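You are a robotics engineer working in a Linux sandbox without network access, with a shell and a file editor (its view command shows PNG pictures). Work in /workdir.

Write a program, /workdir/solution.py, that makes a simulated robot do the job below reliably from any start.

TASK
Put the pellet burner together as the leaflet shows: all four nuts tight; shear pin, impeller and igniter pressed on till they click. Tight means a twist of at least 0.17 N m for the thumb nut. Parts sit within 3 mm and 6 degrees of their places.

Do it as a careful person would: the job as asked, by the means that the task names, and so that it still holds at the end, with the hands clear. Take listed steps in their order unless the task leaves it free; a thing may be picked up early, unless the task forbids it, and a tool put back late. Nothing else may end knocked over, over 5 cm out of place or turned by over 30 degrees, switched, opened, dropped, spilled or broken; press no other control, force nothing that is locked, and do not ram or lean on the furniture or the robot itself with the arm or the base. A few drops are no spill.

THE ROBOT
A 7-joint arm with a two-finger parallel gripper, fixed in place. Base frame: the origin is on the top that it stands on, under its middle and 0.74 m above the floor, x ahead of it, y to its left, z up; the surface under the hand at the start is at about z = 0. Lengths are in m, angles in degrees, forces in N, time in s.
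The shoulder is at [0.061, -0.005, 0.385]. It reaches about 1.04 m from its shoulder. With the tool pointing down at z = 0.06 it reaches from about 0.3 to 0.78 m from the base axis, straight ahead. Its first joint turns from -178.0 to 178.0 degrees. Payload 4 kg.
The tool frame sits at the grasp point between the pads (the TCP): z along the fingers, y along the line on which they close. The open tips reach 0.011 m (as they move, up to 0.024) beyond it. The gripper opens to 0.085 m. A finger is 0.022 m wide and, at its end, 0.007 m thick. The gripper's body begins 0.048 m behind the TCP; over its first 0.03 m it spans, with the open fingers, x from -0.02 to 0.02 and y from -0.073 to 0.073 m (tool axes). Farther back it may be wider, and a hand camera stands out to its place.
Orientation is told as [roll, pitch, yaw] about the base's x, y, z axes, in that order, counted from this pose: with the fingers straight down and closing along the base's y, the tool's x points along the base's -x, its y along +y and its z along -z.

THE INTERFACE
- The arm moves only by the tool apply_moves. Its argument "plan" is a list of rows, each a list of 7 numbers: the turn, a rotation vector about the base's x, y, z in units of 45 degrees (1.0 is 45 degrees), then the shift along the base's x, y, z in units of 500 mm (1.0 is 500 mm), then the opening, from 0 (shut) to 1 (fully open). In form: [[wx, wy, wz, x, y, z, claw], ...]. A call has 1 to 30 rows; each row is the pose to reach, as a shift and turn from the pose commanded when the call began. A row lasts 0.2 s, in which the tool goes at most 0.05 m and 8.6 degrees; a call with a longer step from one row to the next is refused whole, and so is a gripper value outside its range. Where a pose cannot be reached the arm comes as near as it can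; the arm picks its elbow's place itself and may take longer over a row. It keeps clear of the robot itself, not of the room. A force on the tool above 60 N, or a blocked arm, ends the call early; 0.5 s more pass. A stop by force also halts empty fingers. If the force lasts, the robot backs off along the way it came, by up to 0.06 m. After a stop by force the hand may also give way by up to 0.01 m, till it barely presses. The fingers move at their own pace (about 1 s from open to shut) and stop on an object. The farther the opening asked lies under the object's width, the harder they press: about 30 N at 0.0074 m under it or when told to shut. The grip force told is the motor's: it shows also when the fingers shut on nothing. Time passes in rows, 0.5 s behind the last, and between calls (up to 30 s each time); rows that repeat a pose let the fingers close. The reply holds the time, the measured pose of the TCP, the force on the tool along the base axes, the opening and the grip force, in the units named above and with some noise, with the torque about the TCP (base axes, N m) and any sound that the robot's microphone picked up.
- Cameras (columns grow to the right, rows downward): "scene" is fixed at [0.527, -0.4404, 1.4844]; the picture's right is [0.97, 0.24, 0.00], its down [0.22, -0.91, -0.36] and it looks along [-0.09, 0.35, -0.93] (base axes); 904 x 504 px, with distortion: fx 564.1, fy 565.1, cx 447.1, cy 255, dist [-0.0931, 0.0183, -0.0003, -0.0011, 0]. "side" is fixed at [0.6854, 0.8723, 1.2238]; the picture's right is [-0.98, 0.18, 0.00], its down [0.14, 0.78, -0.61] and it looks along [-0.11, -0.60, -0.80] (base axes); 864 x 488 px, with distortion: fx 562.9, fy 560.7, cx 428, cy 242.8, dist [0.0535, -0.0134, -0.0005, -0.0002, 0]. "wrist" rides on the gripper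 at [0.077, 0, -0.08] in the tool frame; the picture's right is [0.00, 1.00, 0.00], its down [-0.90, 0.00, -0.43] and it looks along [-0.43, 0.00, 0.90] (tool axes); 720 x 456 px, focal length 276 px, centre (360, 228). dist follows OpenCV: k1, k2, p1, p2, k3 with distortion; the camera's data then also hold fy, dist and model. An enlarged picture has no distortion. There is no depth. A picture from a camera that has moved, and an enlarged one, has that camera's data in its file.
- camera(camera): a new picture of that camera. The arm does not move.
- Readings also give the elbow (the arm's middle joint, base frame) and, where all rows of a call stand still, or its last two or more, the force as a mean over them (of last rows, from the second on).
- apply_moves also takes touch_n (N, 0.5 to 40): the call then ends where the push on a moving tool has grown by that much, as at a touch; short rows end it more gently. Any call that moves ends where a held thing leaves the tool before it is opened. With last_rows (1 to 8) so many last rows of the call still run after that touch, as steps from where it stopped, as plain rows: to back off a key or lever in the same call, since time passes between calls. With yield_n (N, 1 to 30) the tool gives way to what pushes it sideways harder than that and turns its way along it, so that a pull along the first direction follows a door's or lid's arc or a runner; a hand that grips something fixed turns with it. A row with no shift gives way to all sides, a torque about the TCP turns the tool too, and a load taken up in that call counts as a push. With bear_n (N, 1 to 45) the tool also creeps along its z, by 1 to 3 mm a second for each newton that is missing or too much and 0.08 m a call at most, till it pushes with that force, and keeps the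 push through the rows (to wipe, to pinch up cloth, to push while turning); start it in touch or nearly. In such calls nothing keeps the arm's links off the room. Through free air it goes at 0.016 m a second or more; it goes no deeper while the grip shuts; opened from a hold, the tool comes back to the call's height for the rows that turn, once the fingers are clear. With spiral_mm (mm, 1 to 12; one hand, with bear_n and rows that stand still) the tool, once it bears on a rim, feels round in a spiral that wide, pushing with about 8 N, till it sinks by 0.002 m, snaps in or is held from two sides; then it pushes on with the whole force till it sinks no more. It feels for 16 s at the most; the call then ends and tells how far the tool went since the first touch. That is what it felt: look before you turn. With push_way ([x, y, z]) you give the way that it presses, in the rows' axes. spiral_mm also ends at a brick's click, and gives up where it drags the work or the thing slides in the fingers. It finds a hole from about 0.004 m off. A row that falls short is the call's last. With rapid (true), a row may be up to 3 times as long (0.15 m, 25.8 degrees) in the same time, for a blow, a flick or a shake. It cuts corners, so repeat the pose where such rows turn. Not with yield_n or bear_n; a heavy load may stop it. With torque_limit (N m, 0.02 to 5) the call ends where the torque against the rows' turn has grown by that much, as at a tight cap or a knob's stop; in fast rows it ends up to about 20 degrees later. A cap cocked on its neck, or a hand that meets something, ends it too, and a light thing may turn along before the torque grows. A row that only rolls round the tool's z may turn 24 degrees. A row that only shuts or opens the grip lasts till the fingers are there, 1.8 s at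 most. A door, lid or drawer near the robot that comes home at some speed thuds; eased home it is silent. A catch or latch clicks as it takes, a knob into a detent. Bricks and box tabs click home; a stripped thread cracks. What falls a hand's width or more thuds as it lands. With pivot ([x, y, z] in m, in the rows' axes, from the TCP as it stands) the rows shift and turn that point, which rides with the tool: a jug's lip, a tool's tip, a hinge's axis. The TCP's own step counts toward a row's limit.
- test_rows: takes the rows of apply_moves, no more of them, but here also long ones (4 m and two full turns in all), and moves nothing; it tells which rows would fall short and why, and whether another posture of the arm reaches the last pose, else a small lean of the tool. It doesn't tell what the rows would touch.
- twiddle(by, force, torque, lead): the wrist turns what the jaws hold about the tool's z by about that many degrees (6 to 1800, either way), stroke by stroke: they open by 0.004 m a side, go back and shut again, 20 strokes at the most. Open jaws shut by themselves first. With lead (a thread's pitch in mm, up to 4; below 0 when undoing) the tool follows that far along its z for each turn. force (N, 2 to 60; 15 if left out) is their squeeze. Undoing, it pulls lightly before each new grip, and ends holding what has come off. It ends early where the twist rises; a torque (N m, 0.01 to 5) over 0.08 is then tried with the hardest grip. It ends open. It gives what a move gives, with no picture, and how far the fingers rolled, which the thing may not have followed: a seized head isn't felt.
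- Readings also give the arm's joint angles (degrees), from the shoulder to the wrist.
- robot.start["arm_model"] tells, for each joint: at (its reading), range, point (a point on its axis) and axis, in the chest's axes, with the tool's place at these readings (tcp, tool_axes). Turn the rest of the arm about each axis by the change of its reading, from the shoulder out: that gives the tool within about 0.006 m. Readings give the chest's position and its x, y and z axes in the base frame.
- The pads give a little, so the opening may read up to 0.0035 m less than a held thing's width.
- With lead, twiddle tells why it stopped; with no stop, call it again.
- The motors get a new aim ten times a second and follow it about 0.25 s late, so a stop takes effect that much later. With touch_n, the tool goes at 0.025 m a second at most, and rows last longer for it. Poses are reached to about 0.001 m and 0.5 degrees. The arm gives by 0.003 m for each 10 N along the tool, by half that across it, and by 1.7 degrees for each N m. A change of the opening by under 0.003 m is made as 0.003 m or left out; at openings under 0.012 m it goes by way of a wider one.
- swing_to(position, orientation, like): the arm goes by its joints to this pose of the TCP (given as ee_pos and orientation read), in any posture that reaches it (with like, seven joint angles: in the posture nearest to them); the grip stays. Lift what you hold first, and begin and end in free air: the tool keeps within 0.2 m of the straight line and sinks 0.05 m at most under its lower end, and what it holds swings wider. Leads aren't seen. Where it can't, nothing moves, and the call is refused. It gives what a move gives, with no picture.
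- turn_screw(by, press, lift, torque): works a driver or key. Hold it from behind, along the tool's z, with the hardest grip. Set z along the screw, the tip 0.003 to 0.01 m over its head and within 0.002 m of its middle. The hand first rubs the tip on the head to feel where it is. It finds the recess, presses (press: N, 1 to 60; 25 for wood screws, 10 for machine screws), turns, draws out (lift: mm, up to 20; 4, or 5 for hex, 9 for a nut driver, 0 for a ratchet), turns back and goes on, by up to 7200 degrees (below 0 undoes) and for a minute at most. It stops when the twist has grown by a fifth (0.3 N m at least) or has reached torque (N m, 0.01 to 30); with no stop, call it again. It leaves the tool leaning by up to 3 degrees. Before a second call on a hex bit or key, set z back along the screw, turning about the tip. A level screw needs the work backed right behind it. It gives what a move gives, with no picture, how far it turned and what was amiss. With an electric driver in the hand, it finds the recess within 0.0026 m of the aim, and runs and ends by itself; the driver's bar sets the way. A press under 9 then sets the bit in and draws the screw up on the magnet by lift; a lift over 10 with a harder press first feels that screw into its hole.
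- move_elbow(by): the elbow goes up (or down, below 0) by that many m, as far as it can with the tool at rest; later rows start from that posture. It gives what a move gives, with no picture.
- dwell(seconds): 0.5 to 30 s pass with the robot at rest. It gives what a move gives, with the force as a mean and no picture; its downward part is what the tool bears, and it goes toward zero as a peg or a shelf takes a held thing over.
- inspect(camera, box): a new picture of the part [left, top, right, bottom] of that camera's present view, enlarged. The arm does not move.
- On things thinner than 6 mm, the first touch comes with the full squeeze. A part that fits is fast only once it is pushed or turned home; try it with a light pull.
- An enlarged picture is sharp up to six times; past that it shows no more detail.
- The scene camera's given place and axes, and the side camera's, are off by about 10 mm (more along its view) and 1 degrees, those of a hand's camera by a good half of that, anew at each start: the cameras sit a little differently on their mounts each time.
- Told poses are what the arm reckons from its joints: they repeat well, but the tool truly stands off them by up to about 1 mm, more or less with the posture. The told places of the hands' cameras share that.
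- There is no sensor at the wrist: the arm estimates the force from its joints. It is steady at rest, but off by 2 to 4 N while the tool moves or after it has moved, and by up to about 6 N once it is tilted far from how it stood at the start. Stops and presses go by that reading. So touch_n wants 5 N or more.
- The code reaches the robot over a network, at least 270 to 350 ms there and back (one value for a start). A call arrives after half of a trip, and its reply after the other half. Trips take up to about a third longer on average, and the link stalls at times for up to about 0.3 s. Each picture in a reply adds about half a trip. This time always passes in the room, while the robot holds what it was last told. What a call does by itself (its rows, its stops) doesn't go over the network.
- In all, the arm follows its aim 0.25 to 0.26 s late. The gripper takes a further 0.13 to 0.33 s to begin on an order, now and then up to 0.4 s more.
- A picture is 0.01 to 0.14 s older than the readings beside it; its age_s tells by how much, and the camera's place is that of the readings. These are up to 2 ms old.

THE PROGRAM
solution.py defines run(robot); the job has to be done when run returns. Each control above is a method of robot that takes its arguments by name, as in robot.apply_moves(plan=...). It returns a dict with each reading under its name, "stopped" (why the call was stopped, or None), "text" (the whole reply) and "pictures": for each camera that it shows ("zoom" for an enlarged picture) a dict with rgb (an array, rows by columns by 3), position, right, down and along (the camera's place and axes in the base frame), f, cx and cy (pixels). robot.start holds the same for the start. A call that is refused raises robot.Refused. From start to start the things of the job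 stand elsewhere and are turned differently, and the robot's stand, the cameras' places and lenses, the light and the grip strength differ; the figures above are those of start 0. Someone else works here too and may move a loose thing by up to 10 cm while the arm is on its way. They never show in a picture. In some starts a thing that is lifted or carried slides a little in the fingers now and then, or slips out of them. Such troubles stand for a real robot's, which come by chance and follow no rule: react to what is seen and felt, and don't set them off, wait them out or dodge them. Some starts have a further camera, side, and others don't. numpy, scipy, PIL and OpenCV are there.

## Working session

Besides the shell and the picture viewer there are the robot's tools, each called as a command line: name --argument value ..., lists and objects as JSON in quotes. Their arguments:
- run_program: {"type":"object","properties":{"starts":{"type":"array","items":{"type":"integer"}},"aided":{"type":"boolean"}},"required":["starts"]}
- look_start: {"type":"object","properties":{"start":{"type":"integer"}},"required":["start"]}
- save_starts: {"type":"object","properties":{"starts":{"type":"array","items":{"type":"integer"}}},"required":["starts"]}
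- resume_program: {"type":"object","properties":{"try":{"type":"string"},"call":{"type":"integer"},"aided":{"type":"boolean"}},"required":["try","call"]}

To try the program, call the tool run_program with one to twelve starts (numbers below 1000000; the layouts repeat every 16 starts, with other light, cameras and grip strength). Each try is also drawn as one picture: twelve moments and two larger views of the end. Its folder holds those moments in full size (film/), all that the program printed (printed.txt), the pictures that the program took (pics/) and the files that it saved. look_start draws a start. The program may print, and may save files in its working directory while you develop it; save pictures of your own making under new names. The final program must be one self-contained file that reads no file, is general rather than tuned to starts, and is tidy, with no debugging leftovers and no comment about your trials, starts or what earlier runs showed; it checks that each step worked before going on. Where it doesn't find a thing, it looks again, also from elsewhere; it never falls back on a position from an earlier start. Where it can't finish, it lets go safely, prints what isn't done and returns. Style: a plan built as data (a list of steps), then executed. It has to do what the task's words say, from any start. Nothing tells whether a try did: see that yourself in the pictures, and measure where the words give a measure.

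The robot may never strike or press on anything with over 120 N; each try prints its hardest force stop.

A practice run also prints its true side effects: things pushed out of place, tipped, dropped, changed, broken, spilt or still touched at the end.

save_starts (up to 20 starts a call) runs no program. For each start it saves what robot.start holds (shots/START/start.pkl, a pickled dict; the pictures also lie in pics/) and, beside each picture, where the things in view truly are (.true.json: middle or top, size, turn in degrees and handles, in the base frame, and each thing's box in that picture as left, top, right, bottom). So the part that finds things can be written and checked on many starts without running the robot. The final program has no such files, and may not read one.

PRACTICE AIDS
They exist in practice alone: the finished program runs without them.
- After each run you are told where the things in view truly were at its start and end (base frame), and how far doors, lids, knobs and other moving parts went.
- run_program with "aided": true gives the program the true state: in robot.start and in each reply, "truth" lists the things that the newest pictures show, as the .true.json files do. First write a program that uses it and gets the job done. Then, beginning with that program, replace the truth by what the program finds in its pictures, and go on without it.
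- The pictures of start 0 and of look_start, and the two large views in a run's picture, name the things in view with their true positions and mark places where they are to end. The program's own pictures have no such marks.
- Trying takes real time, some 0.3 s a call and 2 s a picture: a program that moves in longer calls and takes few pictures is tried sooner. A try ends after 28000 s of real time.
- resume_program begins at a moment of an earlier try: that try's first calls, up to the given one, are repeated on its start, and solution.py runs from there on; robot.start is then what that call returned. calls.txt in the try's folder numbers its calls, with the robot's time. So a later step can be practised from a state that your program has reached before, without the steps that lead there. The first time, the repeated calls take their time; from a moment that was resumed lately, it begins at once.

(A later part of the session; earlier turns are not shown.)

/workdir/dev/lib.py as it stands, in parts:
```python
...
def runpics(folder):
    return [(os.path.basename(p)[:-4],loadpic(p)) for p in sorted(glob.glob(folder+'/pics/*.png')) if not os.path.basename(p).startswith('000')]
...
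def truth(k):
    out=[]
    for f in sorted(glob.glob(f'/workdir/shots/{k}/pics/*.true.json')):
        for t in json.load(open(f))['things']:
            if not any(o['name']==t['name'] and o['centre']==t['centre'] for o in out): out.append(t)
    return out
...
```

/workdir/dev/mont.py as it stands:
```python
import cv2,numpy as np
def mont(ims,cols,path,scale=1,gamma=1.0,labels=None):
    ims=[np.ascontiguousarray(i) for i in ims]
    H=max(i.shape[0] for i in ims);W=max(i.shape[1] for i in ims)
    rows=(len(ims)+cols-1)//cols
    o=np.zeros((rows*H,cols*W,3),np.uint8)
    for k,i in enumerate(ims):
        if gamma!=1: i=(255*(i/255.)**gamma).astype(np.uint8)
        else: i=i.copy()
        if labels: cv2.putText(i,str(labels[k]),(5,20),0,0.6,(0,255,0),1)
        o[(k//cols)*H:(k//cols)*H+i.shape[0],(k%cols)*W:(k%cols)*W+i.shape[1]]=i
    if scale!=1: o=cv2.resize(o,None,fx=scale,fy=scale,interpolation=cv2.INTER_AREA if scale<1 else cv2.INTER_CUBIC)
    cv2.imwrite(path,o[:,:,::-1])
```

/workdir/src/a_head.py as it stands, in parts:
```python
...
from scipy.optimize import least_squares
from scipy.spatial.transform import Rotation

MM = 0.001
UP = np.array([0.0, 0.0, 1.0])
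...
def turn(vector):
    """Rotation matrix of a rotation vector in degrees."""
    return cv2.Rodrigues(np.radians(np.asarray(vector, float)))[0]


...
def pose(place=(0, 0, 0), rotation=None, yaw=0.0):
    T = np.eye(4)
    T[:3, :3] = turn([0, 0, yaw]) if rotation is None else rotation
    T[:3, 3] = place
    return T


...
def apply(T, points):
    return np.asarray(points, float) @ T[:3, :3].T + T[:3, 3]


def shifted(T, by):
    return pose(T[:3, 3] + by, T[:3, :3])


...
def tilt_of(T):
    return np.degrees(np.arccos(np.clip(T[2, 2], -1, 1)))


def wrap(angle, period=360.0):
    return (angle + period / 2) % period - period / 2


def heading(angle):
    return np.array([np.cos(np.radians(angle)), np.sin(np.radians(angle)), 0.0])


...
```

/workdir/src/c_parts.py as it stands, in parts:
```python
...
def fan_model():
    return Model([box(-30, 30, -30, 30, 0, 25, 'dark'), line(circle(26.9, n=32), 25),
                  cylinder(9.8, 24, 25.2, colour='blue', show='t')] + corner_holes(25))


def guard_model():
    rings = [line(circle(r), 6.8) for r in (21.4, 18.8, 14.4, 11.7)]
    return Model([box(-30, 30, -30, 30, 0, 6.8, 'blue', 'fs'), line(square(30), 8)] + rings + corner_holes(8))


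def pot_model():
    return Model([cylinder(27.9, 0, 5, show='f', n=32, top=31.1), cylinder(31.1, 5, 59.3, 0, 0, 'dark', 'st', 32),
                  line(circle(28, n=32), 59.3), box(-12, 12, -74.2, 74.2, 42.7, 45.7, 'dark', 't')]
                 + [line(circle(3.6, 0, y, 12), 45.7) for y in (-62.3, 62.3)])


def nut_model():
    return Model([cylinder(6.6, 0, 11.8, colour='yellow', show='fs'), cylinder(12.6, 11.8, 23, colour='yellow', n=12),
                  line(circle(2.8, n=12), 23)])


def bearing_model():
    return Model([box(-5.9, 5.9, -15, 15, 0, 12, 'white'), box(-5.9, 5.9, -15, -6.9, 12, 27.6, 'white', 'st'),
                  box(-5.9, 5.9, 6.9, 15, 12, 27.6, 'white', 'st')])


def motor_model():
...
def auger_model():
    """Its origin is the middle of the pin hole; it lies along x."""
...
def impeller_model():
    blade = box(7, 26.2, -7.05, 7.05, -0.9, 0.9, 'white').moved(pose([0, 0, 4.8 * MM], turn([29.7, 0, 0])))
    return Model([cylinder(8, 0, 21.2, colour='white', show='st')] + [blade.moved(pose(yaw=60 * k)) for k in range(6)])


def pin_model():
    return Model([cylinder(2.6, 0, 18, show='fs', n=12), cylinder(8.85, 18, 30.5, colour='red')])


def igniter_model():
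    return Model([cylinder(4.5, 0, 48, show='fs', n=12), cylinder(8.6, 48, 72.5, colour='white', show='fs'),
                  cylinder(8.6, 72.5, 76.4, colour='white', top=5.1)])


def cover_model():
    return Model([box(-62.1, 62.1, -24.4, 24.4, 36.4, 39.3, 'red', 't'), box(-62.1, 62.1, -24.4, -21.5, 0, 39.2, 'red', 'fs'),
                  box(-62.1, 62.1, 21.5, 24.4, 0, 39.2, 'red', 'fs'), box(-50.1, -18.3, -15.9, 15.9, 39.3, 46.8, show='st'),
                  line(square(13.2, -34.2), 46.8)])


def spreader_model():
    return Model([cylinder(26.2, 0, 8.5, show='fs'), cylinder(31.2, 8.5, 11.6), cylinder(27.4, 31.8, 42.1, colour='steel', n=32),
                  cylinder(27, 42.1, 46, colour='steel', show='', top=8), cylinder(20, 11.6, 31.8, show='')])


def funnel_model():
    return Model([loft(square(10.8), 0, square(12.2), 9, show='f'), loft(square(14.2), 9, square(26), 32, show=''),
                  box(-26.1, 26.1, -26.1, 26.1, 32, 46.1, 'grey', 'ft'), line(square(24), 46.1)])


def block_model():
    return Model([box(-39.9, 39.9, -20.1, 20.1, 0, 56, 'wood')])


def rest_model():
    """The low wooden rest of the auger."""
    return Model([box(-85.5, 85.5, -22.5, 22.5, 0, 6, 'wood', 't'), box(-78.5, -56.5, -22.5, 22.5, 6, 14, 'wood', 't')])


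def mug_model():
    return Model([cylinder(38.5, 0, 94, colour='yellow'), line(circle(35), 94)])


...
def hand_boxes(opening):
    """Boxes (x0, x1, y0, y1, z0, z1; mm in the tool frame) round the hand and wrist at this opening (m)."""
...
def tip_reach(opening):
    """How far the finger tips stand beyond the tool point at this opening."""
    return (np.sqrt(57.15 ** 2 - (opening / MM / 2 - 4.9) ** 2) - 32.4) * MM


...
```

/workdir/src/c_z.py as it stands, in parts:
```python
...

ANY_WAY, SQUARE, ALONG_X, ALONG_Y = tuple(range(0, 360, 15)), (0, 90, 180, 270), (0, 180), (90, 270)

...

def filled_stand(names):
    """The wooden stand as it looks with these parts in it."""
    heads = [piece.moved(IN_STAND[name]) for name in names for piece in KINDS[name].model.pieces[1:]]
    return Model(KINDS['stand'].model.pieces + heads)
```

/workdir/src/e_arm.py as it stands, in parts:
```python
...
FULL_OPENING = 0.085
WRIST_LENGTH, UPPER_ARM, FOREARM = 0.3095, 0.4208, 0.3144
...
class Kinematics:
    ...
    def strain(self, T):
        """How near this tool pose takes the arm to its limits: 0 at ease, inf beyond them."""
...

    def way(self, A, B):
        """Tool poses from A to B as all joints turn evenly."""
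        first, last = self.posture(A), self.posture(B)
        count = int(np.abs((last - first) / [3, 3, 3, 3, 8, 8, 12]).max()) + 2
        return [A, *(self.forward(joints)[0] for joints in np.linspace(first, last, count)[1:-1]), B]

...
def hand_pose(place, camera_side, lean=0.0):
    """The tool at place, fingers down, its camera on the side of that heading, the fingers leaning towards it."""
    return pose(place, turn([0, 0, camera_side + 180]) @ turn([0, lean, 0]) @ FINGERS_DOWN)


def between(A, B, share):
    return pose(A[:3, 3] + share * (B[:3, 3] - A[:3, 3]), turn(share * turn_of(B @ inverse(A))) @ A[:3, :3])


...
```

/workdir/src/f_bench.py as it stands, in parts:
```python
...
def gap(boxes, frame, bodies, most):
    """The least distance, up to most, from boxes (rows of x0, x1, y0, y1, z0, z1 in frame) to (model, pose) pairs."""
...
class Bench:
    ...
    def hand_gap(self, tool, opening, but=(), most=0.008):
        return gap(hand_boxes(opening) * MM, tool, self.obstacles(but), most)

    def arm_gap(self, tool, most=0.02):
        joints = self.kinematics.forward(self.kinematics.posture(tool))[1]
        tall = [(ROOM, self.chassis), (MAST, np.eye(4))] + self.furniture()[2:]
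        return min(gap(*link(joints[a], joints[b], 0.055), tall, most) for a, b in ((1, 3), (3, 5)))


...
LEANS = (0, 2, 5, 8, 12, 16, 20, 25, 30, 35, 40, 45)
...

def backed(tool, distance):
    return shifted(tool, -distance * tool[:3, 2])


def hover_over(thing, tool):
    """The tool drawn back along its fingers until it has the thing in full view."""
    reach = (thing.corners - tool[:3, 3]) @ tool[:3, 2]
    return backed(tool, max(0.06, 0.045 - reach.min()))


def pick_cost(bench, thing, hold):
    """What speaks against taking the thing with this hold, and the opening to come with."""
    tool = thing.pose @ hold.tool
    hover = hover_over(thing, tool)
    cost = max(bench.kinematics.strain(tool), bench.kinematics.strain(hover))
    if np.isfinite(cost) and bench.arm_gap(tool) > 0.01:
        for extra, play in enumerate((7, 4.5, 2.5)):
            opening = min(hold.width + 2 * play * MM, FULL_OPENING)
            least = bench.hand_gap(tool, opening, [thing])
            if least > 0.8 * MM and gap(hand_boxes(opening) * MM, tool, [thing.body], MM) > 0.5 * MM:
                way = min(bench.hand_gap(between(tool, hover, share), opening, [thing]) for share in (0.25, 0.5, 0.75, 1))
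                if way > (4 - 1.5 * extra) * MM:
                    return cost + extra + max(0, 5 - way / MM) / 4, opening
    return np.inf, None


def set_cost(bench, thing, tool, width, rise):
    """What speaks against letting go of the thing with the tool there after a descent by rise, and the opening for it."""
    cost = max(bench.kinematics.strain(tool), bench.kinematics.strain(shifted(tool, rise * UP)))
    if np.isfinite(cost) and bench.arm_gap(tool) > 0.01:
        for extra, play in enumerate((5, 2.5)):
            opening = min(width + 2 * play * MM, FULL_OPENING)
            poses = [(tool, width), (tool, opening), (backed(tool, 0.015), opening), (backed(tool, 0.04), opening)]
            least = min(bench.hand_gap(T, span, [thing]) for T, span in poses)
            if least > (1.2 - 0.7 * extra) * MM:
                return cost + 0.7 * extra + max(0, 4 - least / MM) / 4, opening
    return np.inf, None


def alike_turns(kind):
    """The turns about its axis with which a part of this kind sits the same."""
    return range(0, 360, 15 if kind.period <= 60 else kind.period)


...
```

```bash
cd /workdir && head -28 runs/008_start1/printed.txt | cut -c1-120; sed -n '/^\[20[5-9] /p;/^\[21[0-7] /p' runs/010_start1/log.txt | cut -c1-140; cd dev; python - <<'E'
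from lib import *
P=dict(runpics('../runs/010_start1'))
ks=list(P); print(ks[-14:])
mont([P[ks[i]]['rgb'] for i in (-7,-6,-1)],3,'/tmp/m.png',0.75,0.8)
E
```

```text
[0. 0. 0.] 1 0 {} err [0.  0.3 0.1] [-0.1 -0.2 -0.3] [-2.  -1.3 -0.8] 1.1 0.0853
[0. 0. 0.] 1 0 {} err [0.1 0.3 0.1] [-0.1 -0.2 -0.3] [-2.  -1.2 -0.7] 1.0 0.0853
[0.5 0.  0. ] 1 0 {} err [-0.4  0.3  0.1] [-0.1 -0.2 -0.3] [-2.  -1.2 -0.7] 1.1 0.0853
[0.5 0.  0. ] 1 0 {} err [ 0.  -0.3  0.3] [-0.1 -0.2 -0.3] [-2.5 -0.6 -1. ] 1.0 0.0853
[-0.5  0.   0. ] 1 0 {} err [ 0.5 -0.2  0.3] [-0.1 -0.2 -0.3] [-2.5 -0.8 -1. ] 1.1 0.0853
[0. 1. 0.] 1 0 {} err [-0.1  0.6  0. ] [-0.1 -0.2  0.2] [-2.2 -1.1 -1.5] 1.1 0.0853
[ 0. -1.  0.] 1 0 {} err [ 0.1 -0.1 -0.1] [-0.1 -0.2  0.1] [-2.6 -0.7 -1.2] 1.0 0.0853
[ 0.  -0.3  0. ] 1 0 {} err [0.  0.4 0. ] [-0.1 -0.2  0.2] [-2.7 -1.  -1.2] 1.2 0.0853
[0. 0. 0.] 1 3 {} err [-0.1  0.4 -0.1] [-0.1 -0.2  0.1] [-2.8 -1.  -1.1] 1.6 0.0853
[ 0.  0. -5.] 2 0 {} err [-0.3  0.1  0. ] [-0.1 -0.1  0.2] [-2.4 -1.1 -0.3] 1.3 0.0853
[ 0.  0. -5.] 2 0 {} err [-0.2  0.2 -0.1] [-0.1 -0.1  0.2] [-2.4 -1.  -0.5] 1.2 0.0853
[  0.   0. -10.] 4 0 {'touch_n': 6} err [-0.5  0.2  0.1] [-0.1 -0.1  0.2] [-1.3 -0.8  0.6] 1.7 0.0853
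[ 0.  0. 20.] 1 0 {} err [-0.4  0.2 -0.3] [-0.2 -0.3  0.1] [-0.9 -0.6 -1.1] 1.1 0.0853
[  0.   0. -20.] 8 0 {'touch_n': 6} err [-0.2  0.4  0. ] [-0.1 -0.1  0.2] [ 0.3  0.7 -0.5] 2.5 0.0853
[ 0.  0. 20.] 1 0 {} err [0.3 0.  0.2] [-0.2 -0.3  0.1] [-1.1 -0.2 -1.8] 1.0 0.0853
[  0.   0. -20.] 2 0 {} err [-0.7  0.3 -0.6] [-0.1 -0.1  0.1] [-1.3 -0.8 -0.1] 1.3 0.0853
[ 0.  0. 20.] 1 0 {} err [-0.3  0.2  0.6] [-0.2 -0.3  0.1] [-0.5 -0.1 -2.7] 1.0 0.0853
[40.  0.  0.] 1 0 {} err [ 0.4  0.2 -0.8] [-0.1  0.   0.2] [-1.8 -0.1 -2.4] 1.1 0.0853
[-40.   0.   0.] 1 0 {} err [ 0.1 -0.2 -0.5] [-0.1 -0.3  0.2] [-0.3  0.6 -2. ] 1.1 0.0853
[ 0. 40.  0.] 1 0 {} err [-0.3  0.  -0.1] [-0.2 -0.2  0.1] [-0.4 -1.   0.1] 1.1 0.0853
[  0. -40.   0.] 1 0 {} err [-0.6 -0.3 -0.3] [ 0.1 -0.1  0.1] [-0.3 -0.2 -1.1] 1.0 0.0853
[  0.   0. -10.] 4 0 {'touch_n': 6} err [ 0.2  0.2 -0.4] [-0.1 -0.1  0.2] [-0.6 -0.8  0.9] 1.7 0.0853
[  0.   0. -10.] 4 0 {'touch_n': 6} err [-0.7  0.7 -0.6] [-0.1 -0.1  0.2] [-0.9 -0.1  0.1] 1.6 0.0853
[0. 0. 0.] 1 0 {} err [-0.3  0.4 -0.3] [-0.1 -0.2  0.2] [-1.  -0.2  0. ] 1.9 0.0428
[0. 0. 0.] 1 0 {} err [-0.4  0.4 -0.3] [-0.1 -0.2  0.2] [-0.9 -0.2  0.1] 1.9 0.0
[ 0.  0. 20.] 4 0 {} err [0.1 0.1 0.1] [-0.1 -0.2  0.2] [-1.   0.9 -2.7] 1.7 0.0259
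[0. 0. 0.] 1 0 {} err [-0.1  0.1 -0.2] [-0.1 -0.2  0.2] [-1.   0.8 -2.6] 1.0 0.0259
t: 42.4
[205 1024s] sight_seat d[ 0.68  0.18 -0.23] r[0.   0.   0.01] m [0.73 0.27] 
[206 1026s]    . apply_moves 1  p [284.7 -15.6 104.8] F [-1.  1. -1.] w 11.9 g 42 q [ -3  37   0 138   2  16   2]  
[207 1027s]    . apply_moves 1  p [285.2 -15.7 105.1] F [-1.  1. -1.] w 11.9 g 42 q [ -3  37   0 138   2  16   2]  
[208 1028s]    . apply_moves 1  p [284.3 -16.4 105.2] F [-1.  2. -1.] w 11.9 g 42 q [ -3  37   0 138   2  16   2]  
[209 1030s]    . apply_moves 4 {'touch_n': 6.0} p [284.5 -16.4 103. ] F [-1.  1.  0.] w 11.9 g 41 q [ -3  37   0 138   2  16   2] STOP stopp
[209 1030s] lower to -2.0 () -> 7.3 off [-0.11 -0.29] 
[210 1031s]    . apply_moves 1  p [284.2 -16.2 110.9] F [-1.  1. -3.] w 11.9 g 42 q [ -3  36   0 138   2  18   2]  
[211 1032s]    . apply_moves 1  p [284.2 -16.3 110.8] F [-1.  1. -3.] w 11.9 g 42 q [ -3  36   0 138   2  18   2]  
[212 1032s] gauge d[ 0.34 -0.04 -0.33] r[-0.03  1.3   0.07] m [0.59 0.73] vs-truth [ 1.28 -0.34 -0.07] yaw 0 tilt 1 
[213 1032s] sight_seat d[ 0.02 -0.22 -0.12] r[ 0.    0.   -0.03] m [0.81 0.27] 
[214 1034s]    . apply_moves 1  p [284.5 -16.2 104.2] F [-1.  2. -0.] w 11.9 g 41 q [ -3  37   1 136   2  19   2]  
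[215 1035s]    . apply_moves 1  p [285.5 -16.8 104.3] F [-1.  2. -0.] w 11.9 g 42 q [ -3  37   1 136   2  19   2]  
[216 1036s]    . apply_moves 1  p [285.4 -16.7 104.3] F [-1.  2. -0.] w 11.9 g 42 q [ -3  37   1 136   2  19   2]  
[217 1038s]    . apply_moves 4 {'touch_n': 6.0} p [284.9 -16.2  96.3] F [-1.  2.  1.] w 11.9 g 42 q [ -3  39   1 136   2  17   2] STOP stopp
[217 1038s] lower to -2.0 () -> 0.9 off [-0.1   0.02] 
['248_zoom', '249_wrist', '256_zoom', '262_zoom', '269_zoom', '270_wrist', '277_zoom', '282_zoom', '290_zoom', '295_zoom', '296_zoom', '297_zoom', '298_zoom', '302_zoom']
```

View /tmp/m.png

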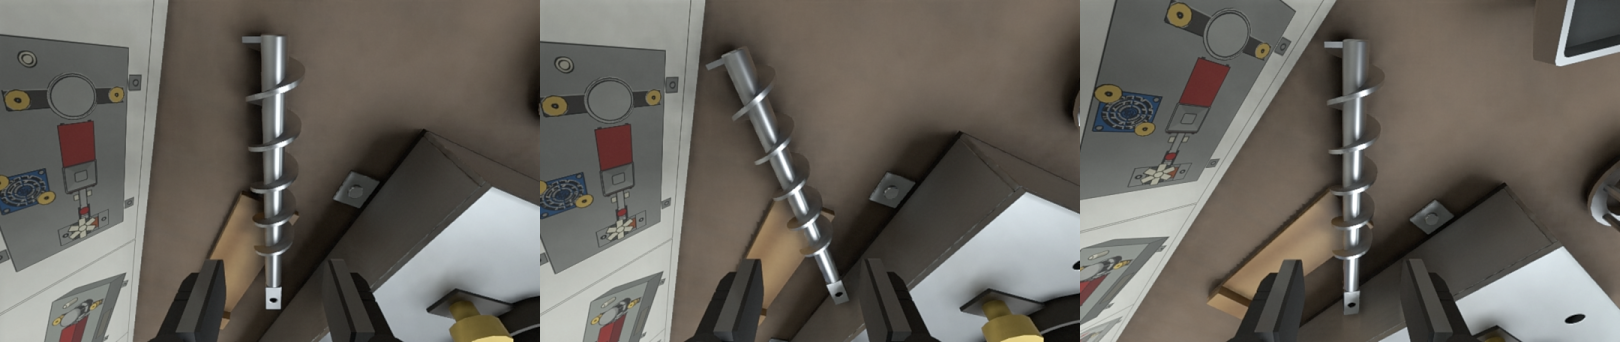

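```bash
cd /workdir && cat > dev/sub.py <<'E'
def sub(p,a,b,cnt=1):
    p='/workdir/'+p; s=open(p).read(); assert a in s,(p,a); open(p,'w').write(s.replace(a,b,cnt))
def cut(p,start,end,new):
    p='/workdir/'+p; s=open(p).read(); i=s.index(start); j=s.index(end,i) if end else len(s); open(p,'w').write(s[:i]+new+s[j:])
E
cd dev && python - <<'E'
from sub import *
sub('src/a_head.py','from scipy.spatial.transform','from scipy.spatial import ConvexHull\nfrom scipy.spatial.transform')
cut('src/c_z.py','ANY_WAY, SQUARE','def filled_stand','''ANY_WAY, SQUARE, ALONG_X, ALONG_Y = tuple(range(0, 360, 10)), (0, 90, 180, 270), (0, 180), (90, 270)


@dataclass
class Grip:
    """Pads that close to width along one of the headings, on centre, their tips depth below it (mm, part's frame).
    They may come rolled by up to roll degrees, and then turn the part square to themselves as they shut."""
    width: float
    centre: tuple
    depth: float
    headings: tuple
    cost: float = 0.0
    roll: int = 12


@dataclass(eq=False)
class Kind:
    name: str
    model: Model
    colour: str
    period: int            # the turn after which it looks and fits the same; 0 if it is round
    usual: float           # how well a clear picture of it matches
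    balance: tuple = ()    # its centre of mass, in mm
    grips: tuple = ()
    count: int = 1
    lift: float = 0.0      # height of its origin when it lies on the table, in mm

    @functools.cached_property
    def rests(self):
        """The poses in which it can lie on a level surface, from upright to upside down."""
        points, rests = self.model.wire, {}
        for normal in np.unique(ConvexHull(points).equations[:, :3].round(3), axis=0):
            tilt, side = np.degrees([np.arccos(np.clip(-normal[2], -1, 1)), np.arctan2(normal[1], normal[0])])
            T = pose(rotation=turn([0, tilt, 0])) @ pose(yaw=-side * (1 < tilt < 179))
            lying, (x, y, _) = apply(T, points) / MM, apply(T, self.balance)
            foot = cv2.convexHull(np.float32(lying[lying[:, 2] < lying[:, 2].min() + 0.4, :2]))
            if cv2.pointPolygonTest(foot, (x, y), True) > -1 and cv2.arcLength(foot, True) > 20:
                T = T if self.period else pose(rotation=turn([0, tilt, 0]))
                key = round(tilt / 12), round(wrap(side + 1, self.period or 1) / 25) * (6 < tilt < 174)
                rests.setdefault(key, []).append((cv2.contourArea(foot), shifted(T, -lying[:, 2].min() * MM * UP)))
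        return [max(rests[key], key=lambda rest: rest[0])[1] for key in sorted(rests)]


KINDS = {kind.name: kind for kind in (
    Kind('fan', fan_model(), 'dark', 90, 0.66, (0, 0, 12), (Grip(60, (0, 0, 16), 8, SQUARE, roll=6),)),
    Kind('pot', pot_model(), 'dark', 180, 0.74, (0, 0, 28), (Grip(62.2, (0, 0, 54.5), 6.5, ANY_WAY, roll=0),)),
    Kind('guard', guard_model(), 'blue', 90, 0.75, (0, 0, 4), (Grip(60, (0, 0, 5), 3, SQUARE, roll=0),)),
    Kind('nut', nut_model(), 'yellow', 0, 0.8, (0, 0, 14), (Grip(24.7, (0, 0, 17.4), 8, ANY_WAY, roll=18),), count=4),
    Kind('bearing', bearing_model(), 'white', 180, 0.7, (0, 0, 12),
         (Grip(11.8, (0, 0, 17), 7.5, ALONG_X, 0.3), Grip(30, (0, 0, 19), 8.5, ALONG_Y))),
    Kind('motor', motor_model(), 'grey', 360, 0.66, (2, 0, 25),
         (Grip(49.4, (0, 0, 29), 10, ALONG_Y, roll=0), Grip(42.8, (0, 0, 32), 6.5, ALONG_X, 0.5, roll=0))),
    Kind('auger', auger_model(), 'steel', 360, 0.48, (88, 0, 0),
         tuple(Grip(12, (x, 0, 0), 4, ALONG_Y, roll=30) for x in (16, 19, 22, 25)), lift=17),
    Kind('impeller', impeller_model(), 'white', 60, 0.68, (0, 0, 8), (Grip(16, (0, 0, 16.5), 5.8, ANY_WAY, roll=6),)),
    Kind('pin', pin_model(), 'red', 0, 0.7, (0, 0, 19), (Grip(17.7, (0, 0, 25), 5.3, ANY_WAY, roll=0),), count=0),
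    Kind('igniter', igniter_model(), 'white', 0, 0.7, (0, 0, 47), (Grip(17.2, (0, 0, 62), 9, ANY_WAY, roll=0),), count=0),
    Kind('cover', cover_model(), 'red', 360, 0.88, (0, 0, 27),
         tuple(Grip(48.8, (x, 0, 30), 10, ALONG_Y, abs(x) / 30, 6) for x in (0, 15, -15, 30))),
    Kind('spreader', spreader_model(), 'steel', 0, 0.72, (0, 0, 22), (Grip(54.8, (0, 0, 37), 8, ANY_WAY, roll=6),)),
    Kind('funnel', funnel_model(), 'grey', 90, 0.8, (0, 0, 28), (Grip(52.2, (0, 0, 39), 8, SQUARE, roll=6),)),
    Kind('stand', block_model(), 'wood', 360, 0.8),
    Kind('rest', rest_model(), 'wood', 360, 0.6),
    Kind('mug', mug_model(), 'yellow', 0, 0.7))}


''')
cut('src/f_bench.py','LEANS = ','def backed','''LEANS = sorted({sign * lean for lean in (0, 2, 5, 8, 12, 16, *range(20, 50, 5), *range(50, 181, 10)) for sign in (1, -1)})
PAD_HALF_WIDTH = 11.0
STEEPEST = 0.56      # cosine of the farthest that the fingers may lean from straight down


@dataclass
class Hold:
    """The tool's pose in a part's frame before and after the pads shut, and the width of the part there."""
    coming: np.ndarray
    tool: np.ndarray
    width: float
    cost: float = 0.0


def tool_tilt(T):
    return 180 - tilt_of(T)


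def possible_holds(thing):
    """Holds whose finger tips stay above the table and above the lowest place that the part allows."""
    R, holds, aside = thing.pose[:3, :3], [], np.array([0, -4, 4, -7, 7])
    for grip, side in [(grip, side) for grip in thing.kind.grips for side in grip.headings]:
        centre, width = np.array(grip.centre) * MM, grip.width * MM
        height = max(apply(thing.pose, centre)[2] / MM - 2.0, grip.depth)
        slope = np.degrees(np.arcsin(R[2] @ heading(side)))
        for lean, roll in itertools.product(LEANS, range(-grip.roll, grip.roll + 1, 6)):
            sine, cosine = np.sin(np.radians(lean)), np.cos(np.radians(lean))
            if abs(slope) > 45 or R[2] @ (cosine * UP - sine * heading(side + 90)) < 0.4:
                continue
            square_on, rolled = hand_pose(centre, side + 90, lean)[:3, :3], turn(roll * heading(side + 90))
            down = -(R @ rolled @ square_on)[2]
            depth = height - PAD_HALF_WIDTH * abs(down[0]) + aside * down[0] - abs(down[1]) * (grip.width / 2 + 12)
            depth = np.minimum(depth / max(down[2], 0.1), grip.depth)
            if abs(lean) <= 45:
                depth = np.minimum(depth, (grip.depth - PAD_HALF_WIDTH * abs(sine) - aside * sine) / cosine)
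            best = np.argmax(np.minimum(depth, 5) + 0.2 * depth - 0.25 * abs(aside))
            if down[2] > STEEPEST and depth[best] > 0.8:
                reach = pose([-aside[best] * MM, 0, depth[best] * MM - tip_reach(width)])
                coming = pose(centre, rolled @ square_on) @ reach
                cost = grip.cost + (abs(lean) + tool_tilt(thing.pose @ coming)) / 24 + abs(roll) / 6
                holds.append(Hold(coming, pose(centre, square_on) @ reach, width, cost))
    return holds


''')
cut('src/f_bench.py','def pick_cost','def set_cost','''def pick_cost(bench, thing, hold):
    """What speaks against taking the thing with this hold, and the opening to come with."""
    tool = thing.pose @ hold.coming
    hover = hover_over(thing, tool)
    cost = max(map(bench.kinematics.lift_strain, (tool, hover)))
    if np.isfinite(cost) and bench.arm_gap(tool) > 0.01:
        if gap(hand_boxes(hold.width + 3 * MM) * MM, thing.pose @ hold.tool, [thing.body], MM) < 0:
            return np.inf, None
        for extra, play in enumerate((7, 4.5, 2.5)):
            opening = min(hold.width + 2 * play * MM, FULL_OPENING)
            least = bench.hand_gap(tool, opening, [thing])
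            if least > 0.8 * MM and gap(hand_boxes(opening) * MM, tool, [thing.body], MM) > 0.5 * MM:
                way = min(bench.hand_gap(between(tool, hover, share), opening, [thing]) for share in (0.25, 0.5, 0.75, 1))
                if way > (4 - 1.5 * extra) * MM:
                    return cost + extra + max(0, 5 - way / MM) / 4, opening
    return np.inf, None


''')
sub('src/f_bench.py','''def set_cost(bench, thing, tool, width, rise):
    """What speaks against letting go of the thing with the tool there after a descent by rise, and the opening for it."""
    cost = max(bench.kinematics.strain(tool), bench.kinematics.strain(shifted(tool, rise * UP)))
''','''def set_cost(bench, thing, tool, width):
    """What speaks against letting go of the thing with the tool there, and the opening for it."""
    cost = max(bench.kinematics.lift_strain(tool), bench.kinematics.strain(backed(tool, 0.045)))
''')
sub('src/f_bench.py',"range(0, 360, 15 if kind.period <= 60 else kind.period)","ANY_WAY if kind.period <= 60 else range(0, 360, kind.period)")
sub('src/e_arm.py','''    def way(self, A, B):''','''    def lift_strain(self, T):
        """The strain at this pose and on the way straight up from it."""
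        below = self.shoulder[2] - (T[2, 3] - WRIST_LENGTH * T[2, 2])
        return max(self.strain(T), self.strain(shifted(T, np.clip(below, 0, 0.1) * UP)))

    def way(self, A, B):''')
E
python - <<'E'
from lib import *
for k in KINDS.values():
    if k.balance: print(k.name,[(round(tilt_of(T)),round(np.degrees(np.arctan2(-T[2,1],-T[2,0]))),round(apply(T,k.model.middle)[2]*1e3)) for T in k.rests])
print([[ (t['tilt'],t['centre'][2]) for t in truth(k) if t['name']=='auger'] for k in range(16)])
E
```

```text
fan [(0, -180, 13), (90, -180, 30), (180, 0, 13)]
pot [(0, -180, 30), (45, 118, 41), (49, -129, 40), (45, -118, 41), (55, 139, 40), (57, 142, 39), (55, -139, 40), (90, 165, 31), (90, -174, 31), (90, -165, 31), (136, 152, 43), (136, -152, 43), (180, 0, 30)]
guard [(0, -180, 3), (90, -180, 30), (180, 0, 5)]
nut [(0, -180, 12), (65, 0, 11), (90, 0, 12), (180, 0, 12)]
bearing [(0, -180, 14), (90, -90, 15), (90, -180, 6), (180, 0, 14)]
motor [(0, -180, 37), (91, 180, 39), (114, -90, 29), (110, 51, 25), (114, 90, 29), (114, -52, 22), (132, -33, 19), (136, 0, 17), (144, -141, 37), (145, -90, 28), (146, 135, 41)]
auger [(10, -90, 14), (10, 90, 14), (27, -90, 14), (27, 90, 14), (45, -90, 14), (45, 90, 14), (63, -90, 14), (63, 90, 14), (80, -90, 14), (89, 4, 93), (80, 90, 14), (90, -180, 93), (100, -90, 14), (90, 0, 93), (100, 90, 14), (117, -90, 14), (117, 90, 14), (135, -90, 14), (135, 90, 14), (153, -90, 14), (153, 90, 14), (170, -90, 14), (170, 90, 14)]
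impeller [(0, -180, 11), (142, 162, 13), (147, -172, 13), (147, -98, 13), (180, 0, 11)]
pin [(71, 0, 7), (90, 0, 9), (180, 0, 15)]
igniter [(0, -180, 38), (85, 0, 8), (180, 0, 38)]
cover [(0, -180, 23), (90, -180, 62), (90, -90, 24), (90, 0, 62), (90, 90, 24), (175, 0, 22)]
spreader [(0, -180, 23), (60, 0, 34), (97, 0, 29), (180, 0, 23)]
funnel [(0, -180, 23), (64, 180, 20), (180, 0, 23)]
[[(0, 0.02)], [(4, 0.019)], [(15, 0.019)], [(0, 0.014)], [(15, 0.013)], [(0, 0.02)], [(0, 0.02)], [(0, 0.014)], [(2, 0.014)], [(15, 0.02)], [(0, 0.02)], [(0, 0.02)], [(0, 0.02)], [(0, 0.02)], [(0, 0.02)], [(0, 0.02)]]
```

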